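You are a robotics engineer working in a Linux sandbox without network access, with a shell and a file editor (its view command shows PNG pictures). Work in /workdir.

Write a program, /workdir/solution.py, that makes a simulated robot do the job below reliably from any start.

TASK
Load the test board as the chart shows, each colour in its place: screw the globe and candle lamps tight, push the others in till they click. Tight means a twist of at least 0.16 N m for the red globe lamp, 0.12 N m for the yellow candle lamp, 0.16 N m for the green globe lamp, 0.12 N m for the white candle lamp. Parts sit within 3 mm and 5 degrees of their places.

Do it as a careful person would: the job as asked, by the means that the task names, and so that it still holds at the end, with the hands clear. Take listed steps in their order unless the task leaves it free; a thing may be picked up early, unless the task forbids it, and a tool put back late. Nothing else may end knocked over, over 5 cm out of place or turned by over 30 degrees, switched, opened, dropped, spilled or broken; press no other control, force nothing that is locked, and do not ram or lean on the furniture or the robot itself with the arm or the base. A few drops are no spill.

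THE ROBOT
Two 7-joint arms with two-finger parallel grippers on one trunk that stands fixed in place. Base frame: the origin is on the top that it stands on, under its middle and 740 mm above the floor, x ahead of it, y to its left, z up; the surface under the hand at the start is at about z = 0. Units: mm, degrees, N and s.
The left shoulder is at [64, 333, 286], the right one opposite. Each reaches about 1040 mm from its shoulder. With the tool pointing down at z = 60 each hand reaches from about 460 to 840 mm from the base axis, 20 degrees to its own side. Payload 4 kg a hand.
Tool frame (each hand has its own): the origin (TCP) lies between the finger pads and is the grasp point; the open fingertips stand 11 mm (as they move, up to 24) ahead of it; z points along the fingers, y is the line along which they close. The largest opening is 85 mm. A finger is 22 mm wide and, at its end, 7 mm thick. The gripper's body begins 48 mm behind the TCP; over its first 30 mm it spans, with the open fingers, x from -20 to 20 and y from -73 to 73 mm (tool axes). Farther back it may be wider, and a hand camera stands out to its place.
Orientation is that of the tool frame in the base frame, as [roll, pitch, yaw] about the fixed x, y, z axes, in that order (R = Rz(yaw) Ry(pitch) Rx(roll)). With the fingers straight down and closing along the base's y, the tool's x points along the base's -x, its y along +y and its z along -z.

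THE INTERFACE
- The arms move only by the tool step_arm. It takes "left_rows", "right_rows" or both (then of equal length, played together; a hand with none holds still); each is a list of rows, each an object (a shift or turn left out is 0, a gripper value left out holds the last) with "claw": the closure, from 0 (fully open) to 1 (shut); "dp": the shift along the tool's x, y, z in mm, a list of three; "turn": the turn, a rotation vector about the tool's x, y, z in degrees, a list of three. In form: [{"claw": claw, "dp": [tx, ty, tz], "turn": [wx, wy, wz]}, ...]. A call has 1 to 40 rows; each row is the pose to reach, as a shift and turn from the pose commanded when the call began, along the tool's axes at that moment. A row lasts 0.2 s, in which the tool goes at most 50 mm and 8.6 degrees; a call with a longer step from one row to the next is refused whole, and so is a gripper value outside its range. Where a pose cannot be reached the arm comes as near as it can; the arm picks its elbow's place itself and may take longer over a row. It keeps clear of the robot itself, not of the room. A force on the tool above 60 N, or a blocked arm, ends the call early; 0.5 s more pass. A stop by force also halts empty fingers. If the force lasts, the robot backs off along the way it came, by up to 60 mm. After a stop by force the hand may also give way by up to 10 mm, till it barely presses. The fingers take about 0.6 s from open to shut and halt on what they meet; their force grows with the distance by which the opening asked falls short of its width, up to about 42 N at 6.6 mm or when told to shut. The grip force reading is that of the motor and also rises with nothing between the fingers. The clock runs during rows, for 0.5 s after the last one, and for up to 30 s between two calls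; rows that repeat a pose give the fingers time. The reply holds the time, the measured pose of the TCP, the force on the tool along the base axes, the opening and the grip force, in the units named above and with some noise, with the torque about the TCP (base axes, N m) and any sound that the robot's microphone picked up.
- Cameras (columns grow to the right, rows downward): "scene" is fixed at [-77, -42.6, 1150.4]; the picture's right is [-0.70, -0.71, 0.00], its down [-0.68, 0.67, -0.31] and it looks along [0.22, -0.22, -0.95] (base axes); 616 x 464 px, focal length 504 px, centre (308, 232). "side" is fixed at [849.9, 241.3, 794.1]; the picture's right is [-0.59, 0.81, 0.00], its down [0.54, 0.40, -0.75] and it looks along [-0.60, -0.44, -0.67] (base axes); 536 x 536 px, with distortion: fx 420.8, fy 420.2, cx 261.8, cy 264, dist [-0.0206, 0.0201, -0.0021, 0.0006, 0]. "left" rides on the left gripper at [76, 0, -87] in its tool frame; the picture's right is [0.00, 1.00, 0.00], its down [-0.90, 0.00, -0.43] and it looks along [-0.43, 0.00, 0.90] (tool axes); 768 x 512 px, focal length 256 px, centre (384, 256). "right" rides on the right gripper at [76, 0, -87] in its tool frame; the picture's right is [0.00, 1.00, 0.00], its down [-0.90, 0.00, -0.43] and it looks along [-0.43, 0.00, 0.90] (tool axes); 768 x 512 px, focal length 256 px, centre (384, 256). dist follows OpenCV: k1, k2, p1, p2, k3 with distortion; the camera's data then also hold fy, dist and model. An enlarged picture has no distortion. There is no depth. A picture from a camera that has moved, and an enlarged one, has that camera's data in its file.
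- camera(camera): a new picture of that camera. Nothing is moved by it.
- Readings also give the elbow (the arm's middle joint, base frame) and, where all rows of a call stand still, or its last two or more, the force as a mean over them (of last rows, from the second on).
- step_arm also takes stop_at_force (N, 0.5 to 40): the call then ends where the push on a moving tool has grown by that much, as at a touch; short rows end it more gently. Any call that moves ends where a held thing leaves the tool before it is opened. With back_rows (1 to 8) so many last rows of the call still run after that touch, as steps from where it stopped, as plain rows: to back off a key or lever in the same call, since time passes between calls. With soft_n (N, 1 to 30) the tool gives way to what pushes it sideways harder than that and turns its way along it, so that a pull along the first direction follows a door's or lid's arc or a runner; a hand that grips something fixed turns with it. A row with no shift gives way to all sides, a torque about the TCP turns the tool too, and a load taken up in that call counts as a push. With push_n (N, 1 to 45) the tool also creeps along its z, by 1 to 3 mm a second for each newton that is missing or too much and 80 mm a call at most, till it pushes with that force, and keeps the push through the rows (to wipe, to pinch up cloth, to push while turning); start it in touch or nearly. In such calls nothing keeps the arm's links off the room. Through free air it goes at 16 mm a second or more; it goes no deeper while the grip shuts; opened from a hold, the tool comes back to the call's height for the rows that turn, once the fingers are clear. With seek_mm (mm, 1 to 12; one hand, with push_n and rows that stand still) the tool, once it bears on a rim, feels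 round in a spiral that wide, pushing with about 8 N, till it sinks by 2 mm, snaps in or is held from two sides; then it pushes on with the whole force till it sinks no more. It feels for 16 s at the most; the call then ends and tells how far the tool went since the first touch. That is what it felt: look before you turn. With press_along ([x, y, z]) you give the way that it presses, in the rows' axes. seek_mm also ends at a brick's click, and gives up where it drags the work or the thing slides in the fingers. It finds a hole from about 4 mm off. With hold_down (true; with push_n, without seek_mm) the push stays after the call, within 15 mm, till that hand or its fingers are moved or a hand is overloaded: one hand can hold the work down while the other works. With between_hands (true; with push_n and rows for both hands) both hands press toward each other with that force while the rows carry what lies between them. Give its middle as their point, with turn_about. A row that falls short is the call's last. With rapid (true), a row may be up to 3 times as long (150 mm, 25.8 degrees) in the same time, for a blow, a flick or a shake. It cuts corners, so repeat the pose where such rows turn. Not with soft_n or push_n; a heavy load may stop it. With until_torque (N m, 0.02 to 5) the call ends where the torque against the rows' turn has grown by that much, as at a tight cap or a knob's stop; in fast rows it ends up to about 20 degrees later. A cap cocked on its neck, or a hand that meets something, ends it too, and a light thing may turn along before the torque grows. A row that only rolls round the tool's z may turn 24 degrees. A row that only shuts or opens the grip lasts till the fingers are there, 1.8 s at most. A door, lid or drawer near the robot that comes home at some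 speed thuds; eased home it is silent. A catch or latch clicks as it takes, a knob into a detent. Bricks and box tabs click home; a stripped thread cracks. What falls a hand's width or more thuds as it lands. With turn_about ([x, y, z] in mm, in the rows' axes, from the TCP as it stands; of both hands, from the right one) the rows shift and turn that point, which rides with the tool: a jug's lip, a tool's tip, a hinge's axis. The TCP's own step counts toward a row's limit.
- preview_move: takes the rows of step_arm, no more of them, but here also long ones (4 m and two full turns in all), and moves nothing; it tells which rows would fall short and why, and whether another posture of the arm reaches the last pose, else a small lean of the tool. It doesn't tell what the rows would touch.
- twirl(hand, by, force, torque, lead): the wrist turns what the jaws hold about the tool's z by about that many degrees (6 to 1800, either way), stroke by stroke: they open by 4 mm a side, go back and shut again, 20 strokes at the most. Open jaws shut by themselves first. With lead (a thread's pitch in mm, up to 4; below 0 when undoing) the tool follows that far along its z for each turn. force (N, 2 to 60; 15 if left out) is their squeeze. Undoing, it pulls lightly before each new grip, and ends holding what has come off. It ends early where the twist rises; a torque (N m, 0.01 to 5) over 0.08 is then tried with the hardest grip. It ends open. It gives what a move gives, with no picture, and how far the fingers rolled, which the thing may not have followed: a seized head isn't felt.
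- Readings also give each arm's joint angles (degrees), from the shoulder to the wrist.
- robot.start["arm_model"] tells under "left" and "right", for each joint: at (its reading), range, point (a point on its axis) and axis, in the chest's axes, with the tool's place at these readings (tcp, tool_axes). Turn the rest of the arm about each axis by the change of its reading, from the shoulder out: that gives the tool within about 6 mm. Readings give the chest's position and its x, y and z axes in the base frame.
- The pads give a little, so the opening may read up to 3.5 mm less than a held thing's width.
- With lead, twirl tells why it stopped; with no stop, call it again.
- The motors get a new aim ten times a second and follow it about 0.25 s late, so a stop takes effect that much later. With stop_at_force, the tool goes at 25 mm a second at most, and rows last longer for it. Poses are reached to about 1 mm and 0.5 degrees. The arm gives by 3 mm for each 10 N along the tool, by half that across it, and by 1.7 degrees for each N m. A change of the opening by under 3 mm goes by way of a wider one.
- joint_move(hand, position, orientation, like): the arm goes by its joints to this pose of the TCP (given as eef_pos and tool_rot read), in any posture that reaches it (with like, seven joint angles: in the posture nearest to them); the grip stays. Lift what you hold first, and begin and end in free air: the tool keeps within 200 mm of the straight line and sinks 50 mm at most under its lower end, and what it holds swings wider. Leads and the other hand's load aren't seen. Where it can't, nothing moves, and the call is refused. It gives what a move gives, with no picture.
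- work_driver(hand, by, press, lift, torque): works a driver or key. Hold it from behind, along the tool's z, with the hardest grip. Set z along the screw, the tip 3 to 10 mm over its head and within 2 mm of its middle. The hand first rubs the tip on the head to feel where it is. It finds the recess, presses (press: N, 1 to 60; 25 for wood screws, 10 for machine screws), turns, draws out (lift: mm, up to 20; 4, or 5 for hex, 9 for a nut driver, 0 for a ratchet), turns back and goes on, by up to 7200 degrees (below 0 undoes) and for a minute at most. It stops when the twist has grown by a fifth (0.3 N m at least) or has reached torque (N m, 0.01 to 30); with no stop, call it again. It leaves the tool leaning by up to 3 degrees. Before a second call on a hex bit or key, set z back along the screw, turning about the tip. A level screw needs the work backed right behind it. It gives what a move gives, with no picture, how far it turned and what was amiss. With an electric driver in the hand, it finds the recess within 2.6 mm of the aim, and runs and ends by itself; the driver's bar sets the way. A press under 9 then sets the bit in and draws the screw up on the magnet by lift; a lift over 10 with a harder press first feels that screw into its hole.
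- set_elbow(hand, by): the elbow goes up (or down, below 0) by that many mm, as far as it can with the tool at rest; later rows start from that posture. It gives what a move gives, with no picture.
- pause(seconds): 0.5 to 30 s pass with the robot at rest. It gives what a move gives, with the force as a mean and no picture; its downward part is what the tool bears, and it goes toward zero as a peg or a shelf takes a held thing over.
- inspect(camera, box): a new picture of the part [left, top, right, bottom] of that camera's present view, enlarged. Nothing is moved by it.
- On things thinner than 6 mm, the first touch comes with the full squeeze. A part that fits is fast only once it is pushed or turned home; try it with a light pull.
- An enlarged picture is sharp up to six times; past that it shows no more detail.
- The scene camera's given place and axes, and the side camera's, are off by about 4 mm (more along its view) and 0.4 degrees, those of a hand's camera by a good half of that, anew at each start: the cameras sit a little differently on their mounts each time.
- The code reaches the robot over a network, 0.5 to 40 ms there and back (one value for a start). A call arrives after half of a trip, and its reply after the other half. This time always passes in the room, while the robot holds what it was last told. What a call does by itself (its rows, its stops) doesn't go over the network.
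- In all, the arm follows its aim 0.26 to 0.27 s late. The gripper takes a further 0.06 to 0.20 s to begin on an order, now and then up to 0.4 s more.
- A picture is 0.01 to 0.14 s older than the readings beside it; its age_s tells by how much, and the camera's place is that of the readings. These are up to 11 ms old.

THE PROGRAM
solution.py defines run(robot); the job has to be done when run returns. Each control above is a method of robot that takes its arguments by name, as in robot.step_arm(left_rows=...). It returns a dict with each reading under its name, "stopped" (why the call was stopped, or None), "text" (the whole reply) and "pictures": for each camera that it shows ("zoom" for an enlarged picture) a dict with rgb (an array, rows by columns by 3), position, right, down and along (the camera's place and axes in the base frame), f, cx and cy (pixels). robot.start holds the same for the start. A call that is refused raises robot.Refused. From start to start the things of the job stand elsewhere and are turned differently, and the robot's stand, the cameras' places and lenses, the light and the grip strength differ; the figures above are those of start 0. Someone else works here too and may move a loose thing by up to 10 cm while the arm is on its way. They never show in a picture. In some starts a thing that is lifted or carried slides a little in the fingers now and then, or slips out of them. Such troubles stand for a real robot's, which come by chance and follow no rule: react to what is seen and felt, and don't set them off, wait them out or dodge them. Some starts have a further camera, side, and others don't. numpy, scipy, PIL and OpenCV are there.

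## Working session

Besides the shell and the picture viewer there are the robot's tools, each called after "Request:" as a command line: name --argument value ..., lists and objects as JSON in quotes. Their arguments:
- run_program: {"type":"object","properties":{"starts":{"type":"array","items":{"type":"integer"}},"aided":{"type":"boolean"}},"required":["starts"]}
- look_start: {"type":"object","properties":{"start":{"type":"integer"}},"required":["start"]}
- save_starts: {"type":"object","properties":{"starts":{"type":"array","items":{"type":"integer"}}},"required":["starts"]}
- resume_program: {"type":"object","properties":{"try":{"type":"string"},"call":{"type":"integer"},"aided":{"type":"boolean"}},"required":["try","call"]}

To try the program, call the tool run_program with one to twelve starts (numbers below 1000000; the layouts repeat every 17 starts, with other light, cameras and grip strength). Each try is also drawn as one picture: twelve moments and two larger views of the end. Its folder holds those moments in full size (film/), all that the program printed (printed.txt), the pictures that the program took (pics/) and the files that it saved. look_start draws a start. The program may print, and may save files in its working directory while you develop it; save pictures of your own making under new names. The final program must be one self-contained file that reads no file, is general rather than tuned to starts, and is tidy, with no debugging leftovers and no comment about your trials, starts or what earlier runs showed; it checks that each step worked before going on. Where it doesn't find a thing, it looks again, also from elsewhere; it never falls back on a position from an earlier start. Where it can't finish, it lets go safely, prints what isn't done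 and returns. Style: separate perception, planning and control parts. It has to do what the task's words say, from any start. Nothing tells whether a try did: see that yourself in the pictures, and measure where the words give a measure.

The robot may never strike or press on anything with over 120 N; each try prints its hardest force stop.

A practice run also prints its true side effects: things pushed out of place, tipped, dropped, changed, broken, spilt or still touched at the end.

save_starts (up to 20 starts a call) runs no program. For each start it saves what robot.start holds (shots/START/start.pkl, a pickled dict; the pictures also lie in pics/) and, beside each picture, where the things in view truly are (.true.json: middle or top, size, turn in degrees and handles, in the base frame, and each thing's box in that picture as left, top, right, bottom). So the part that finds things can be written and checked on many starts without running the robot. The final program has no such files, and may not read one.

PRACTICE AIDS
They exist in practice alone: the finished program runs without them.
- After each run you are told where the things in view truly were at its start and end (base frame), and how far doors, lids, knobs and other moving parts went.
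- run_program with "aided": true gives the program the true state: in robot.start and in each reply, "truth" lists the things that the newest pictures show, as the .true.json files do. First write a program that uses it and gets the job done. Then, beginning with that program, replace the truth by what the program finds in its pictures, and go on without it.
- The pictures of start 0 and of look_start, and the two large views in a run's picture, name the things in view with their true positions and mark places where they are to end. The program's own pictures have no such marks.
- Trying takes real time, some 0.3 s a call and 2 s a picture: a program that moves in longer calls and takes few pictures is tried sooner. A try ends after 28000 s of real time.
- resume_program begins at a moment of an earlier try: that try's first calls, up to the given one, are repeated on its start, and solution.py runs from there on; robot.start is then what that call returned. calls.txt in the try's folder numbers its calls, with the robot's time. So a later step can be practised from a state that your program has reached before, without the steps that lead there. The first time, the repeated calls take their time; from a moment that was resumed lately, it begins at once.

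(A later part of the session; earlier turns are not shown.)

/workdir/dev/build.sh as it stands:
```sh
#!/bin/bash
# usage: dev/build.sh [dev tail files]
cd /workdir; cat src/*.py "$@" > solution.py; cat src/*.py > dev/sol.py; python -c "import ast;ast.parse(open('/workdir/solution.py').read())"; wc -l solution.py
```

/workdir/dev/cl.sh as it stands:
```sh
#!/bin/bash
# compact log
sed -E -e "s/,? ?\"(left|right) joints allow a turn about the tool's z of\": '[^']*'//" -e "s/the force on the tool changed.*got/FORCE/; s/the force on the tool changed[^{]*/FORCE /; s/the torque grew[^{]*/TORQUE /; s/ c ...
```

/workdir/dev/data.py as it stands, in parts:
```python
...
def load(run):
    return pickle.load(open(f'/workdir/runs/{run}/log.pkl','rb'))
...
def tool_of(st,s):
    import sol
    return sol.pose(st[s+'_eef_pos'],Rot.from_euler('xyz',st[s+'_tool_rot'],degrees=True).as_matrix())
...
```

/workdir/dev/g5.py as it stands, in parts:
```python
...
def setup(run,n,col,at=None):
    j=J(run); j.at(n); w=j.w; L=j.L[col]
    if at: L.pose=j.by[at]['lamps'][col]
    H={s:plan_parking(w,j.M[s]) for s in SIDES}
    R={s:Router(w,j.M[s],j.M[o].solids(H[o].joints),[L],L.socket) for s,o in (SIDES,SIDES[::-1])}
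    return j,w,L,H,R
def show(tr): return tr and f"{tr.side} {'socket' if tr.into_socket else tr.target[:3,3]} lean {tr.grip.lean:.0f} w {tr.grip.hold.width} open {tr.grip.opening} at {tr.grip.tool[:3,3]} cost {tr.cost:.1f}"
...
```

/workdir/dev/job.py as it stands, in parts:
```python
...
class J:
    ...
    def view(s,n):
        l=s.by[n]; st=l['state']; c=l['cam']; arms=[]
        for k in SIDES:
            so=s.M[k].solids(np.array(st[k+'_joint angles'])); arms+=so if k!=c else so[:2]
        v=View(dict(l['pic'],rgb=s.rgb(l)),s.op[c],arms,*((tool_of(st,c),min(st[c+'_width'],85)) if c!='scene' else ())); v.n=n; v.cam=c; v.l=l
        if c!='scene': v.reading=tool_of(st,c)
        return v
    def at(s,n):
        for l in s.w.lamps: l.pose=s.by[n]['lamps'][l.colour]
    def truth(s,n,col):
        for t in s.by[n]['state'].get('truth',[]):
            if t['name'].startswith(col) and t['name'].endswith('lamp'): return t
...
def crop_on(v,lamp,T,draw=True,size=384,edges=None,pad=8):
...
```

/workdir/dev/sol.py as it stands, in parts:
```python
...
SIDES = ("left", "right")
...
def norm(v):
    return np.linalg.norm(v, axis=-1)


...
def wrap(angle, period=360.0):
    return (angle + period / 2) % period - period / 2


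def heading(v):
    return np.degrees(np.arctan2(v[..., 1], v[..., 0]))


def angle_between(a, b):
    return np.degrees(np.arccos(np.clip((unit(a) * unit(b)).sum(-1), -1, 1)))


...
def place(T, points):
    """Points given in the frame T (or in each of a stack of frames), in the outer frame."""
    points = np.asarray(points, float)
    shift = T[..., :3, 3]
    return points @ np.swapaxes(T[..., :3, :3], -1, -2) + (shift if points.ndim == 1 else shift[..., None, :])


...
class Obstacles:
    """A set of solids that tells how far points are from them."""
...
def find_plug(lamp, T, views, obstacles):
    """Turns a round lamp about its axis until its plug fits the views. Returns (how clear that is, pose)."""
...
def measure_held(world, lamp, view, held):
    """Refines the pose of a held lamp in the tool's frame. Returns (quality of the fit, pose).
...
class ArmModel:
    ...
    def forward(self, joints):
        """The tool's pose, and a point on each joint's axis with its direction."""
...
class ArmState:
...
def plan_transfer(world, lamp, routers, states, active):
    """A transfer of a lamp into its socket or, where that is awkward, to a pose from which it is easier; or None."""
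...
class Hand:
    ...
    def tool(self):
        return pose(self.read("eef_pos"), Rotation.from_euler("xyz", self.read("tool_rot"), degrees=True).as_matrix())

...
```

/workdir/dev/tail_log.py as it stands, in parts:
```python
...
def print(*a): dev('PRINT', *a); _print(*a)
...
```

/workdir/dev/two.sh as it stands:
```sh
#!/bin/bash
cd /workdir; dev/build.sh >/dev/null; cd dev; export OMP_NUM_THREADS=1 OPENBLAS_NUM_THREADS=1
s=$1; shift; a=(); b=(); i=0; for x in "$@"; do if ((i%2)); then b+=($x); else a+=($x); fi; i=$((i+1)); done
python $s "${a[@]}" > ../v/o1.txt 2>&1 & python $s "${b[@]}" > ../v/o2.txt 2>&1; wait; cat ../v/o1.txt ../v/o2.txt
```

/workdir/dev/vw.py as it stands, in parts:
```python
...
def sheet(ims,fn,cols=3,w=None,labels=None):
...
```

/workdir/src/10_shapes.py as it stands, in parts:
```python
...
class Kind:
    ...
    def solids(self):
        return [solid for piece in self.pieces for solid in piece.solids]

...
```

```bash
cd /workdir/dev; cat > tr.py <<'E'
"tr.py RUN: changes of the true places of lamps that are not held"
from job import *
for run in sys.argv[1:]:
    j=J(run); last={}; o=[]
    for l in j.log:
        for t in l['state'].get('truth',[]):
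            if not t['name'].endswith('lamp'): continue
            c=t['name'].split()[0]; p=np.array(t['centre'])
            if l['held'] and l['held'][0]==c: last.pop(c,None); continue
            if c in last and norm(p-last[c][0])>4 and not l['tag'].startswith('confirm'):
                s=l['cam'] if l['cam'] in SIDES else 'left'
                o.append(f"  {last[c][2]}->{l['n']} {l['tag']} {c} {last[c][0]} t{last[c][1]} -> {p} t{t['tilt']}  hand {np.array(l['state'][s+'_eef_pos'])}")
            last[c]=(p,t['tilt'],l['n'])
    print(run); print('\n'.join(o))
E
python tr.py $(cd ../runs; ls -d 013_*) | cut -c1-170
```

```text
013_start18
  125->127 pick:green green [ 85. 169.  44.] t0 -> [110. 191.  30.] t75  hand [ 85.2 170.1 122.8]
  127->130 pick:green green [110. 191.  30.] t75 -> [169. 245.  20.] t78  hand [ 84.3 170.4  68.7]
013_start19

013_start20

013_start22

013_start23

013_start24

013_start25

013_start26

013_start29

013_start30
  44->47 pick:red red [403.  20.  44.] t0 -> [439.  56.  25.] t91  hand [402.8  19.  122.7]
  47->53 find_again:red red [439.  56.  25.] t91 -> [475.  89.  20.] t78  hand [224.8 131.5 339.6]
013_start31

013_start32
  108->118 find_again:green green [311.   0.  76.] t33 -> [ 287. -127.   40.] t70  hand [212.1  65.9 342.2]
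```

```bash
cd /workdir; dev/cl.sh runs/013_start19/dev.txt | awk -F'[[ ]' '$2>=286 && $2<=445' | grep -v ">> \|presence" | sed -E "s/ERR\(0\)//; s/ F \[[^]]*\] Tz [-0-9.]+//; s/'press_along': array\([^)]*\),? ?//" | cut -c1-190 | head -70
```

```text
[288 523s] l 10 {} p [546.7, 328.3, 341.9] w 84.9 
[290 525s] l 6 {} p [437.9, 112.5, 340.2] w 84.9 
[292 527s] l 7 {} p [288.1, 63.4, 339.8] w 84.9 
[293 527s] find orange 0.66 tip [413.6 46.4 1.9] tilt 60.1 yaw 92.2  [ 0.1 -0.1 -0.4] tilt 60 dyaw -36.8
[294 532s] l 5 {} p [165.4, 41.8, 161.0] w 84.9 
[297 536s] l 15 {} p [315.4, 283.6, 159.0] w 84.9 
[299 537s] l 1 {} p [315.4, 284.8, 159.5] w 84.9 
[300 537s] find orange 0.15 tip [423. 41.1 12.5] tilt 62.3 yaw 108.8  [ 5.5 -0. 9.5] tilt 60 dyaw -20.2
[300 537s] measure_lamp orange 3 q 0.41 tip [411.7 46.2 4.2] tilt 62.7 yaw 94.3  [-1.3 -0.1 1. ] tilt 60 dyaw -34.7
[300 537s] find_plug orange 5.3 tip [411.6 46.4 4.2] tilt 62.7 yaw 118.0  [-1.4 0. 1. ] tilt 60 dyaw -11.0
[300 537s] plan_transfer left socket lean 54 w 48.3 open 70.3 at [ 3. 11.2 48.2] cost 4.8
[301 546s] l 21 {} p [425.8, 100.9, 159.6] w 70.9 
[303 548s] measure_lamp orange 4 q 0.44 tip [412.8 46.7 3.1] tilt 60.9 yaw 118.5  [-0.6 0.4 0.6] tilt 60 dyaw -10.5
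[305 552s] l 12 {'stop_at_force': (4.0)} p [442.7, 68.9, 35.1] w 70.9 
[306 552s] measure_lamp orange 5 q 0.47 tip [413. 46.7 2.9] tilt 60.6 yaw 119.0  [-0.5 0.4 0.4] tilt 60 dyaw -10.0
[309 556s] l 1 {} p [442.3, 68.6, 36.2] w 49.6 
[310 558s] l 6 {'stop_at_force': np.int64(12)} p [440.3, 75.6, 54.7] w 49.6 
[311 558s] measure_held orange q 0.56 d [-0. 0.5 0.8] [-0.1 -0.6 0.2] tip [411.2 53.5 20.9] tilt 60.0 yaw 119.4  [-0.5 0.1 -0.3] tilt 60 dyaw -9.6
[313 565s] measure_held orange q 0.56 d [ 0.2 0.3 -0.3] [-0.1 0.3 0.2] tip [ 249.2 -140. 66. ] tilt 0.3 yaw 89.8  [-0.7 1. 0.6] tilt 0 dyaw -20.2
[318 571s] l 11 {'stop_at_force': (4.0)} p [237.5, -137.5, 84.1] w 49.6 row 8: FORCE 
[318 571s] enter 7.8 off [-0.2 -0.1]
[320 572s] measure_held orange q 0.58 d [-0. -0.1 -0. ] [ 0. -0.1 -0.1] tip [ 249.6 -140. 57.7] tilt 0.2 yaw 90.0  [-0.4 1.1 0.2] tilt 0 dyaw -20.0
[323 577s] l 11 {'stop_at_force': (4.0)} p [237.3, -138.0, 84.2] w 49.6 row 8: FORCE 
[323 577s] enter 7.9 off [-0.5 -0.7]
[324 594s] l 4 {'push_n': (14.0), 'seek_mm': np.int64(3)} p [238.1, -141.0, 84.1] w 49.6 {'the left tool went since': '[0.7, -3.1, 0.2]'}
[326 595s] measure_held orange q 0.54 d [ 0.3 -0.2 -1.6] [ 0.1 1.3 -0.2] tip [ 247.8 -142.3 55.5] tilt 1.3 yaw 90.7  [-0.7 0.6 0. ] tilt 2 dyaw -21.3
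[330 601s] l 11 {'stop_at_force': (4.0)} p [238.3, -137.9, 84.2] w 49.6 row 8: FORCE 
[330 601s] enter 8.7 off [-0.1 -0.3]
[332 602s] measure_held orange q 0.57 d [ 0.4 -0. -0.4] [ 0. 0.5 -0. ] tip [ 247.6 -140.6 57.8] tilt 0.8 yaw 90.3  [-1.1 0.4 0.4] tilt 1 dyaw -21.7
[337 608s] l 11 {'stop_at_force': (4.0)} p [238.5, -138.5, 83.9] w 49.6 row 7: FORCE 
[337 608s] enter 8.5 off [ 0.1 -1.2]
[338 628s] l 4 {'push_n': (14.0), 'seek_mm': np.int64(4)} p [238.4, -137.8, 82.7] w 49.3 {'left hand out of reach, ': "row 4 (row 4: the arm would meet the robot's body; short by 0.0 mm and 
[340 629s] measure_held orange q 0.48 d [ 0.5 0.2 -2.5] [-0. 2.3 0. ] tip [ 248.9 -138.6 55. ] tilt 1.5 yaw 89.3  [-0.5 0.1 0.5] tilt 3 dyaw -24.7
[344 635s] l 11 {'stop_at_force': (4.0)} p [239.4, -139.4, 83.1] w 49.3 row 8: FORCE 
[344 635s] enter 9.0 off [0.7 0.2]
[346 635s] measure_held orange q 0.55 d [ 0.6 -0. -0.6] [ 0. 0.8 -0.1] tip [ 247.7 -139.1 58.2] tilt 0.9 yaw 99.1  [-0.9 0.8 0.7] tilt 2 dyaw -24.9
[347 638s] l 3 {} p [239.2, -137.8, 100.1] w 49.3 {'left hand out of reach, ': "row 2 (row 2: the arm would meet the robot's body; short by 2.0 mm and 3.0 degrees)"}
[348 639s] l 2 {} p [239.0, -137.9, 100.0] w 49.3 {'left hand out of reach, ': "row 1 (row 1: the arm would meet the robot's body; short by 3.0 mm and 4.0 degrees)"}
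[349 640s] l 2 {} p [239.0, -137.9, 99.9] w 49.3 {'left hand out of reach, ': "row 1 (row 1: the arm would meet the robot's body; short by 2.0 mm and 4.0 degrees)"}
[350 640s] l 2 {} p [239.0, -137.9, 100.0] w 49.3 {'left hand out of reach, ': "row 1 (row 1: the arm would meet the robot's body; short by 3.0 mm and 4.0 degrees)"}
[351 641s] l 13 {'stop_at_force': (4.0)} p [239.0, -137.9, 100.0] w 49.3 {'left hand out of reach, ': "row 2 (row 2: the arm would meet the robot's body; short by 5.0 mm and 1.0 degrees)"}
[351 641s] enter 25.8 off [-0.4 -0. ]
[353 642s] measure_held orange q 0.58 d [ 0.3 -0.1 -0.2] [ 0. 0.3 -0.1] tip [ 248.6 -140.2 57.9] tilt 0.8 yaw 90.0  [-1.1 0.8 0.4] tilt 2 dyaw -25.0
[355 647s] l 11 {'stop_at_force': (4.0)} p [238.7, -140.2, 82.8] w 49.3 row 8: FORCE 
[355 647s] enter 8.5 off [-0.5 -1. ]
[356 664s] l 4 {'push_n': (14.0), 'seek_mm': np.int64(3)} p [239.2, -139.5, 81.0] w 48.5 {'the left tool went since': '[0.0, 0.5, -1.7]'}
[358 664s] measure_held orange q 0.57 d [ 3. -0.3 -6.1] [ 0.1 9.1 -0.3] tip [ 241.3 -138.1 52.8] tilt 8.7 yaw 98.7  [-2.1 0.6 0.1] tilt 8 dyaw -27.3
[359 667s] l 3 {} p [238.5, -138.4, 97.7] w 48.5 {'left hand out of reach, ': "row 2 (row 2: the arm would meet the robot's body; short by 2.0 mm and 5.0 degrees)"}
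[359 667s] PRINT Setback: the arm fell short of a pose.
[360 671s] l 38 {'stop_at_force': (4.0)} p [238.6, -138.1, 80.7] w 48.5 row 6: FORCE 
[361 672s] l 1 {} p [239.0, -137.5, 80.8] w 61.4 
[364 681s] swing_to left [221.1 521.8 460.1]
[365 683s] set_elbow {'right hand out of reach, approached as far as the arm can': 'row 1'}
[366 688s] r 15 {} p [500.1, -331.0, 339.1] w 85.2 
[368 689s] r 4 {} p [625.2, -230.3, 341.3] w 85.2 
[370 692s] r 5 {} p [556.5, -42.6, 340.6] w 85.2 
[371 692s] find orange 0.47 tip [ 240.6 -145.6 24.8] tilt 38.9 yaw 65.8  [ -4.8 -2.9 -11.9] tilt 45 dyaw -24.2
[372 699s] r 6 {} p [474.6, -177.3, 340.9] w 85.2 
[373 699s] find orange 0.50 tip [ 271.3 -140.7 23.3] tilt 0.0 yaw 102.4  [11.3 -0.7 -8.1] tilt 45 dyaw 12.4
[374 706s] r 7 {} p [318.9, -329.9, 156.5] w 85.2 
[377 709s] r 8 {} p [434.6, -20.3, 160.5] w 85.2 
[378 709s] measure_lamp orange 2 q 0.19 tip [ 273.6 -137.7 23.1] tilt 0.0 yaw 102.4  [13.6 2.3 -8.4] tilt 45 dyaw 12.4
[378 709s] find_plug orange 0.0 tip [ 273.7 -137.7 23. ] tilt 0.0 yaw 161.4  [13.7 2.3 -8.5] tilt 45 dyaw 71.4
[379 713s] r 8 {} p [192.8, 40.6, 160.9] w 85.2 
[380 713s] measure_lamp orange 3 q 0.15 tip [ 274.3 -137.7 24.2] tilt 0.0 yaw 161.5  [14.3 2.3 -7.2] tilt 45 dyaw 71.5
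[380 713s] PRINT Setback: the orange spot lamp could not be measured.
[381 715s] r 5 {} p [145.9, 148.1, 338.4] w 85.2 
[383 717s] r 5 {} p [214.4, -63.4, 339.3] w 85.2 
[385 719s] r 4 {} p [284.8, -200.7, 342.5] w 85.2 
[386 719s] find orange 0.41 tip [ 245.8 -146.3 26.7] tilt 39.8 yaw 51.4  [ 0.5 -3. -10.2] tilt 45 dyaw -38.6
```

```bash
cd /workdir; grep -rh -i "preview" runs/*/printed.txt runs/*/dev.txt runs/*/calls.txt 2>/dev/null | cut -c1-600 | head -5; cat dev/tail_probe.py | head -30; cat > /tmp/d4.py <<'E'
import sys; sys.path.insert(0,'/workdir/dev')
from g5 import *
j,w,L,H,R=setup('013_start24',44,'red'); st=j.by[44]['state']
S={s:ArmState(tool_of(st,s),np.array(st[s+'_joint angles']),85.) for s in SIDES}
for s in SIDES: print(s,S[s].tool[:3,3],S[s].joints,H[s].joints)
print(show(plan_transfer(w,L,R,S,'left')))
j,w,L,H,R=setup('013_start19',346,'orange'); st=j.by[346]['state']
for s in SIDES: T,P,_=j.M[s].forward(np.array(st[s+'_joint angles'])); print(s,np.array(st[s+'_joint angles']),P[1::2],T[:3,3],T[:3,0],T[:3,2])
E
python /tmp/d4.py;  dev/cl.sh runs/013_start24/dev.txt | awk -F'[[ ]' '$2>=38 && $2<=47' | grep -v find | cut -c1-150; grep -h "would meet\|short by" runs/013*/dev.txt | sed -E 's/.*\(row [0-9]+: ([^;]*);.*/\1/' | cut -c1-100| sort | uniq -c
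```

```text
6 1.4 s preview_move
7 1.5 s preview_move
8 1.5 s preview_move
6 2.1 s preview_move
10 8.9 s preview_move


import pickle
def run(robot):
    cell = Cell(robot); rng = np.random.default_rng(1); out = []
    for h in cell.hands.values(): h.rise(SURVEY_HEIGHT)
    cell.world.board = flat_pose(287, 0); cell.world.chart = flat_pose(585, 0)
    for side in ('right', 'left'):
        hand = cell.engage(side); other = cell.other(hand); sg = 1 if side == 'right' else -1
        other.swing_to(plan_parking(cell.world, other.model))
        for name, start, centre in (('other', (270, sg * 130, 230), other.model.foot), ('own', (400, -sg * 333, 230), hand.model.foot), ('post', (300, -sg * 100, 230), np.zeros(3))):
            T0 = hand.model.upright(np.array(start, float)); hand.rise(330)
            hand.swing_to(ArmState(raised(T0, 110), hand.model.posture(raised(T0, 110)), 85)); hand.move_to(T0); hand.set_opening(50)
            n = 0
            while n < (130 if name != 'post' else 60):
                b = rng.uniform(-100, 100) if name != 'other' else sg * rng.uniform(-130, 40)
                p = centre + place(turn(UP * b), (rng.uniform(20, 130), 0, rng.uniform(40, 300) if rng.random() < .4 else rng.uniform(40, 170)))
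                G = hand.model.upright(p, rng.uniform(-130, 130))
                away = unit(np.cross(UP, (p - centre) * (1, 1, 0))); lean = rng.uniform(0, 55) * (rng.random() < .8)
                G = turn(place(turn(UP * rng.uniform(-70, 70)), away) * lean, p) @ G
                path = sweep(hand.tool, G, shift=9, angle=4)
                if len(path) > 40: path = sweep(hand.tool, G, shift=norm(p - hand.tool[:3, 3]) / 38, angle=5)
                if len(path) > 40: continue
                J = []; q = hand.state.joints
                for T in path:
                    r = hand.model.follow(q, [T])
                    if r is None: break
                    q = r[0]; J.append(q)
                if len(J) < 0.6 * len(path): continue
                path = path[:len(J)]
left [ 135.3 -103.4  160.5] [ 70.3  28.  -13.9  99.9   8.   53.3 -67.3] [-27.8  -9.6  25.1  86.2   4.2 102.5  -6.5]
right [ 185.6 -546.9  460. ] [-73.2  -7.8 -10.5  85.3  -1.3 102.1   2.6] [-27.8  -9.6  25.1  86.2   4.2 102.5  -6.4]
left socket lean 0 w 48.5 open 70.5 at [-0.   0.  70.7] cost 0.3
left [ 71.6  61.6 -46.3 105.2  91.2  97.1  21.8] [[  65.4  331.8  285.8]
 [ 183.3  -16.8  490. ]
 [ -21.1 -110.9  270.4]] [ 238.5 -138.6  104.2] [-0.5  0.1 -0.8] [ 0.8 -0.1 -0.5]
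right [ 39.5 -29.9  51.1  86.4  24.8 111.5 -42.7] [[  63.6 -334.1  285.8]
 [ -93.5 -466.5  653. ]
 [ 186.8 -546.6  770.8]] [ 186.8 -547.4  461.3] [ 0.5 -0.9  0. ] [-0. -0. -1.]
[39 72s] l 21 {} p [246.5, 125.9, 160.2] w 85.3 F [-0.8, 0.0, -0.5] Tz 0.0 
[41 74s] calibrate [287. 49.9] -0.00 left[ 1. -1.3 2.9][0.1 0.1 0.1] right[-2. -1. -1.2][ 0. -0.2 0.2] scene[-0.3 0.4 -0.1][-0.1 -0.1 -0.3]
[41 74s] >> read_chart
[41 74s] >> examine:red
[42 106s] l 8 {} p [135.3, -103.4, 160.5] w 85.3 F [-0.2, -0.1, 0.4] Tz 0.02 
[44 106s] measure_lamp red 1 q 0.57 tip [ 129. -215.4 1.5] tilt 0.0 yaw -0.5 ERR(0) [0. 0.6 1.5] tilt 0 dyaw 44.5
[44 106s] plan_transfer left socket lean 0 w 48.5 open 70.5 at [-0. 0. 70.7] cost 0.3
[44 106s] >> pick:red
[44 106s] PRINT Setback: no clear way was found.
[44 106s] >> recover
[44 106s] >> examine:red
[45 108s] l 1 {} p [136.5, -103.6, 160.6] w 85.3 F [0.4, 0.5, -0.5] Tz -0.03 
[47 108s] measure_lamp red 1 q 0.58 tip [ 128.9 -215.8 1.6] tilt 0.0 yaw -0.5 ERR(0) [-0.1 0.2 1.6] tilt 0 dyaw 44.5
[47 108s] plan_transfer left socket lean 0 w 48.5 open 70.5 at [-0. 0. 70.7] cost 0.3
[47 108s] >> pick:red
[47 108s] PRINT Setback: no clear way was found.
[47 108s] >> recover
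[47 108s] >> examine:red
      1 the arm would meet the other arm
      7 the arm would meet the robot's body
```

```bash
cd /workdir; tail -n +31 dev/tail_probe.py; python - <<'E'
import pickle,glob
f=glob.glob('/workdir/runs/012_start16/*.pkl'); print(f)
d=pickle.load(open(f[0],'rb')); print(type(d),len(d))
seen=0
for x in d:
    s=str({k:v for k,v in x.items() if k in('r','reply','text')}) if isinstance(x,dict) else str(x[-1])
    if seen<40 and seen%8==0: print(s[:700]); print()
    seen+=1
E
```

```text
                try: rep = robot.preview_move(**{side + '_rows': hand.rows(path)})
                except robot.Refused as e: rep = {'text': 'REFUSED ' + str(e)}
                out.append(dict(side=side, name=name, path=path, J=J, other=other.state.joints, text=rep['text'])); n += 1
    pickle.dump(dict(out=out, start={k: v for k, v in robot.start.items() if k != 'pictures'}), open('probe.pkl', 'wb'))
    print(len(out)); print([o['text'][:400] for o in out[:2]])
['/workdir/runs/012_start16/probe.pkl']
<class 'dict'> 2
t
```

```bash
cd /workdir; python - <<'E'
import pickle,re,collections
d=pickle.load(open('/workdir/runs/012_start16/probe.pkl','rb'))['out']
C={}
for o in d:
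    k=re.sub(r'-?[\d.]+','N',o['text'])[:170]; C.setdefault(k,[]).append(o['text'])
for k,v in sorted(C.items(),key=lambda kv:-len(kv[1]))[:7]: print(len(v),repr(v[0][:700]),'\n')
E
grep preview runs/012_start16/calls.txt | sed -n '1p;100p;200p'
```

```text
335 'every row is in reach' 

11 "right hand would fall short: row 25, 26, 27, 28, 29, 30, 31, 32, 33 (row 25: the arm would meet the robot's body; short by 9.0 mm and 2.0 degrees; no clear posture reaches the last pose from here)" 

11 "left hand would fall short: row 25, 26, 27, 28, 29, 30, 31 (row 25: the arm would meet the robot's body; short by 9.0 mm and 3.0 degrees; no clear posture reaches the last pose from here)" 

10 'left hand would fall short: row 24, 25, 26, 27, 28, 29, 30, 31 (row 24: the arm would meet the other arm; short by 11.0 mm and 2.0 degrees; no clear posture reaches the last pose from here; it does with the tool turned by [-5.0, -13.0, 6.0] degrees about the base axes)' 

10 "left hand would fall short: row 26, 27, 28, 29, 30, 31, 32, 33, 34 (row 26: the arm would meet the robot's body; short by 5.0 mm and 1.0 degrees; no clear posture reaches the last pose from here)" 

10 "left hand would fall short: row 25, 26, 27, 28, 29, 30 (row 25: the arm would meet the robot's body; short by 5.0 mm and 1.0 degrees; no clear posture reaches the last pose from here)" 

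9 "right hand would fall short: row 28, 29, 30, 31, 32, 33, 34 (row 28: the arm would meet the robot's body; short by 11.0 mm and 4.0 degrees; no clear posture reaches the last pose from here)" 

9 22.8 s preview_move
108 27.4 s preview_move
212 40.0 s preview_move
```

```bash
cd /workdir/dev; cat > h7.py <<'E'
"in-hand plug turn"
from job import *
ims=[]
for run in sys.argv[1:]:
    j=J(run); o=[]; seen=collections.Counter()
    for l in j.log:
        if l['key']!='zoom' or not l['held'] or not l['tag'].startswith('plug_in'): continue
        n=l['n']; c,held,_=l['held']; L=j.L[c]; t=j.truth(n,c); seen[c]+=1
        if not L.kind.plug_top or not t or seen[c]>1: continue
        j.at(n); v=j.view(n); T=v.tool@measure_held(j.w,L,v,held)[1]
        cl,S=find_plug(L,T,[v],Obstacles(j.w.solids(without=[L])))
        e=lambda T:wrap(heading(T[:3,0])-t['yaw'],180)
        o.append(f"{c[:3]}{n} v{angle_between(v.eye-place(T,L.kind.heart),T[:3,2]):.0f} {e(T):.0f}->{e(S):.0f} c{cl:.1f}")
        if abs(e(T))>8: ims+=[crop_on(v,L,T,False),crop_on(v,L,T),crop_on(v,L,S)]
    print(run[4:],' | '.join(o))
if ims: sheet(ims,'/workdir/v/a.png',3)
E
./two.sh h7.py $(cd ../runs; ls -d 013_* 011_*)
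```

```text
start1 pin348 v87 1->3 c7.5 | blu374 v49 1->0 c1.9 | ora424 v50 1->0 c2.2 | pur457 v37 1->-1 c2.5
start16 blu438 v26 2->3 c0.0 | ora470 v51 -1->-0 c3.8 | pin493 v37 1->-18 c1.0 | pur710 v59 0->1 c4.1
start18 pin426 v89 2->6 c1.7 | blu451 v49 0->-8 c2.3 | ora500 v51 0->0 c2.5 | pur523 v37 1->0 c2.2
start20 pin283 v59 0->-1 c2.5 | blu344 v50 2->-0 c4.4 | ora396 v51 -0->0 c3.1 | pur424 v61 4->-4 c3.3
start23 blu289 v50 0->-1 c1.8 | pin322 v48 -2->-3 c2.9 | ora378 v27 -5->-7 c0.0 | pur405 v37 -1->-1 c1.0
start25 ora331 v50 1->0 c4.4 | pur362 v48 -0->1 c3.7 | blu448 v51 -0->-2 c5.3 | pin477 v25 -0->7 c0.4
start29 ora254 v50 -1->-0 c2.2 | pur278 v36 1->9 c0.7 | blu324 v50 -0->-0 c4.5 | pin345 v35 -1->-1 c1.4
start31 blu274 v51 1->0 c3.8 | ora296 v51 1->1 c5.0 | pur321 v37 -3->11 c2.4 | pin371 v36 1->-0 c1.9
start11 blu447 v50 1->0 c3.1 | ora478 v50 2->1 c4.7 | pur510 v36 3->2 c1.8 | pin558 v38 -0->2 c1.5
start4 ora281 v51 0->1 c4.2 | pur304 v38 1->1 c1.0 | blu408 v74 3->1 c5.9 | pin433 v37 0->-1 c1.7
start19 blu273 v51 -1->-1 c2.0 | ora313 v92 -20->15 c1.1 | pur402 v38 2->0 c0.9 | pin476 v37 -1->6 c2.3
start22 ora268 v50 0->0 c3.4 | pur291 v48 1->1 c3.6 | blu341 v50 0->-0 c2.3 | pin364 v36 1->0 c1.2
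start24 blu326 v59 0->-0 c3.0 | ora354 v52 -1->-0 c3.4 | pin379 v37 2->15 c1.6 | pur405 v37 -0->-0 c0.8
start26 pin287 v37 1->1 c1.6 | pur320 v24 1->2 c0.6 | blu384 v74 -0->-0 c4.7 | ora418 v50 0->1 c4.5
start30 blu376 v50 0->-1 c3.6 | ora434 v52 -4->-2 c4.3 | pin476 v26 -2->22 c0.3 | pur501 v37 1->0 c3.2
start32 blu430 v62 -2->-0 c6.8 | ora461 v50 0->-0 c2.4 | pin498 v36 -1->6 c2.5 | pur520 v61 0->8 c1.7
```

View /workdir/v/a.png

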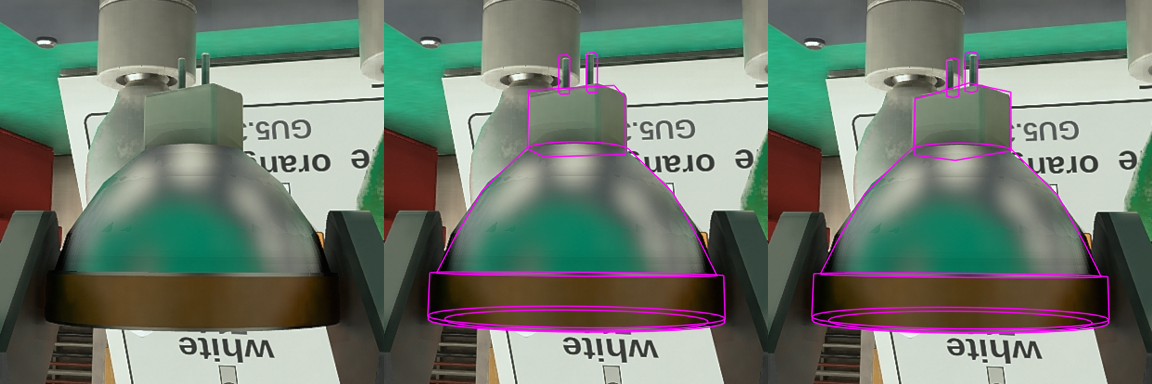

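```bash
cd /workdir; cat > dev/e1.py <<'E'
import re,sys,glob,numpy as np,collections
np.set_printoptions(precision=1,suppress=True)
R=collections.defaultdict(list); A=collections.Counter()
for f in [f for a in sys.argv[1:] for f in sorted(glob.glob(f'/workdir/runs/{a}*/dev.txt'))]:
    err=None
    for ln in open(f):
        if '>> plug_in' in ln or '>> start_thread' in ln: k=0
        m=re.search(r'measure_held (\w+) .*ERR\(0\) \[([^]]*)\] tilt (\d+) dyaw ([-\d.]+)',ln)
        if m: c=m[1]; err=np.array(m[2].split(),float); dy=float(m[4]); tilt=int(m[3])
        m=re.search(r'enter ([-\d.]+) off \[([^]]*)\]',ln)
        if m and err is not None:
            k+=1; off=np.array(m[2].split(),float); kind=dict(red='globe',green='globe',yellow='candle',white='candle',blue='spot',orange='spot',pink='caps',purple='caps',black='tube',teal='tube')[c]
            R[kind].append((float(m[1])<3.6,off,off-err[:2],dy,k,float(m[1]),f[14:25]))
for kind,r in R.items():
    print(kind,'first',sum(x[0] for x in r if x[4]==1),'/',sum(x[4]==1 for x in r),'second',sum(x[0] for x in r if x[4]==2),'/',sum(x[4]==2 for x in r),'more',sum(x[4]>2 for x in r))
    print('   ok rms off',np.sqrt(np.mean([x[1]**2 for x in r if x[0]],0)),'vision rms',np.sqrt(np.mean([(x[1]-x[2])**2 for x in r],0)),'mean',np.mean([x[1]-x[2] for x in r],0))
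    print('   fails (off|true|dyaw|h)',' '.join(f"{x[1]}{x[2]}{x[3]:.0f}h{x[5]:.0f}" for x in r if not x[0] and x[4]<3))
E
python dev/e1.py 013; grep -h seek_mm runs/013*/dev.txt | sed -E "s/^\[([0-9]+) ([0-9]+)s\].*seek_mm': np.int64\(([0-9])\).*went since': '([^']*)'(.*heard.*)?.*/\3 \4 \5/" | sed -E "s/ .*heard.: .(.*)./ \1/" | cut -c1-60 | tr '\n' ';'
```

```text
globe first 23 / 24 second 0 / 1 more 0
   ok rms off [0.5 0.4] vision rms [0.6 1.4] mean [-0.1 -0.3]
   fails (off|true|dyaw|h) [0.8 0.4][1.2 5.2]-56h9 [-0.2 -0.1][1.3 4.3]-56h9
candle first 22 / 24 second 0 / 0 more 0
   ok rms off [0.4 0.4] vision rms [0.5 0.5] mean [-0.1 -0.2]
   fails (off|true|dyaw|h) [-0.1 -0.2][0.1 1.4]-26h4 [0.4 0.4][0.4 0. ]72h4
caps first 11 / 24 second 8 / 13 more 0
   ok rms off [0.3 0.3] vision rms [0.4 0.5] mean [-0. -0.]
   fails (off|true|dyaw|h) [-0.  -0.1][ 0.  -0.2]2h11 [ 0.1 -0.5][ 0.2 -0.6]1h11 [-0.5  0.6][-0.7  0.6]2h10 [0.7 0.2][1.1 0.1]2h10 [-0.4  0.2][-0.2 -0.1]-1h11 [-0.1  0.6][0.  1.1]0h11 [-0.1 -0.3][ 0.6 -0.6]4h10 [0.3 0. ][ 0.4 -0.6]4h10 [ 0.5 -0.3][ 0.9 -0.8]-0h11 [-0.2 -0.6][1.3 0.1]-0h6 [ 0.1 -0.2][0.1 0.4]1h10 [ 0.4 -0. ][-0.1  0.9]1h10 [-0.8  1.1][-0.9  0.9]1h11 [-0.5 -0.8][-0.7 -1.4]1h11 [-0.5 -0.8][-0.9 -1.4]1h11 [ 0.3 -0.2][0.3 0.1]-3h10 [-0.2  0.3][-0.7  0.7]0h11 [0.1 0.3][-0.2 -0.3]0h11
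spot first 11 / 25 second 8 / 14 more 5
   ok rms off [0.3 0.3] vision rms [0.5 0.5] mean [-0.1  0.1]
   fails (off|true|dyaw|h) [-0.1  0.4][0.3 0. ]0h6 [-0.5  0.4][-0.3 -0.6]0h6 [-0.2 -0.1][ 0.5 -1.1]-20h8 [-0.5 -0.7][-0.1 -1.8]-20h8 [0.4 0.1][ 0.  -0.1]1h6 [-0.4 -0.4][-0.4 -0.6]0h6 [-0.  -0.1][-0.6  0.1]-5h6 [ 0.3 -0.3][ 0.4 -0.1]-5h6 [-0.2 -0.1][0.3 0.9]0h7 [ 0.6 -0.1][-0.2 -0.3]1h5 [ 0.5 -0. ][ 0.  -0.1]1h6 [-0.2  1. ][-1.1  1.5]-0h8 [-0.9 -0.6][-0.4 -1.2]-0h6 [-0.4 -1.7][-0.8 -2. ]0h7 [ 0.2 -0.5][ 0.2 -0.5]0h6 [ 0.6 -0.5][0.1 0. ]-4h6 [ 0.  -0.3][0.5 0.8]-4h6 [-0.1  0.2][ 0.2 -0.9]-2h6 [-0.4  0.3][-0.1  0.3]0h6 [0.6 0.4][0.8 0.3]0h6
tube first 15 / 23 second 4 / 8 more 0
   ok rms off [0.2 0.3] vision rms [0.4 0.6] mean [-0.1  0.1]
   fails (off|true|dyaw|h) [-0.3  0.3][-0.2  1.1]1h7 [-0.3 -1.4][ 0.4 -2. ]0h7 [0.9 1.4][0.8 0.7]0h7 [ 0.1 -0.2][ 0.7 -0.8]1h6 [0.  0.4][0.3 0.4]0h7 [0.6 0.5][ 1.1 -0.1]-0h7 [-0.5 -0.9][-0.8 -1.6]0h14 [ 0.2 -1.2][ 0.4 -0.9]0h6 [-0.3 -0.1][0.5 0.6]-0h6 [-0.6 -0.7][-1.  -1.2]0h6 [ 0.4 -0.7][ 0.2 -1.5]-1h7 [-0.4 -0.4][-0.3 -0.4]0h6
[460 snap';3 [0.7, -3.1, 0.2] ;4 [0.1, 0.7, -1.1] ;3 [0.0, 0.5, -1.7] ;[412 snap';[437 snap';[466 snap';3 snap';3 snap';3 snap';[299 snap';[360 snap';3 snap';3 snap';4 [-0.3, -5.5, -11.1] ;[474 snap';3 snap';3 snap';
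```

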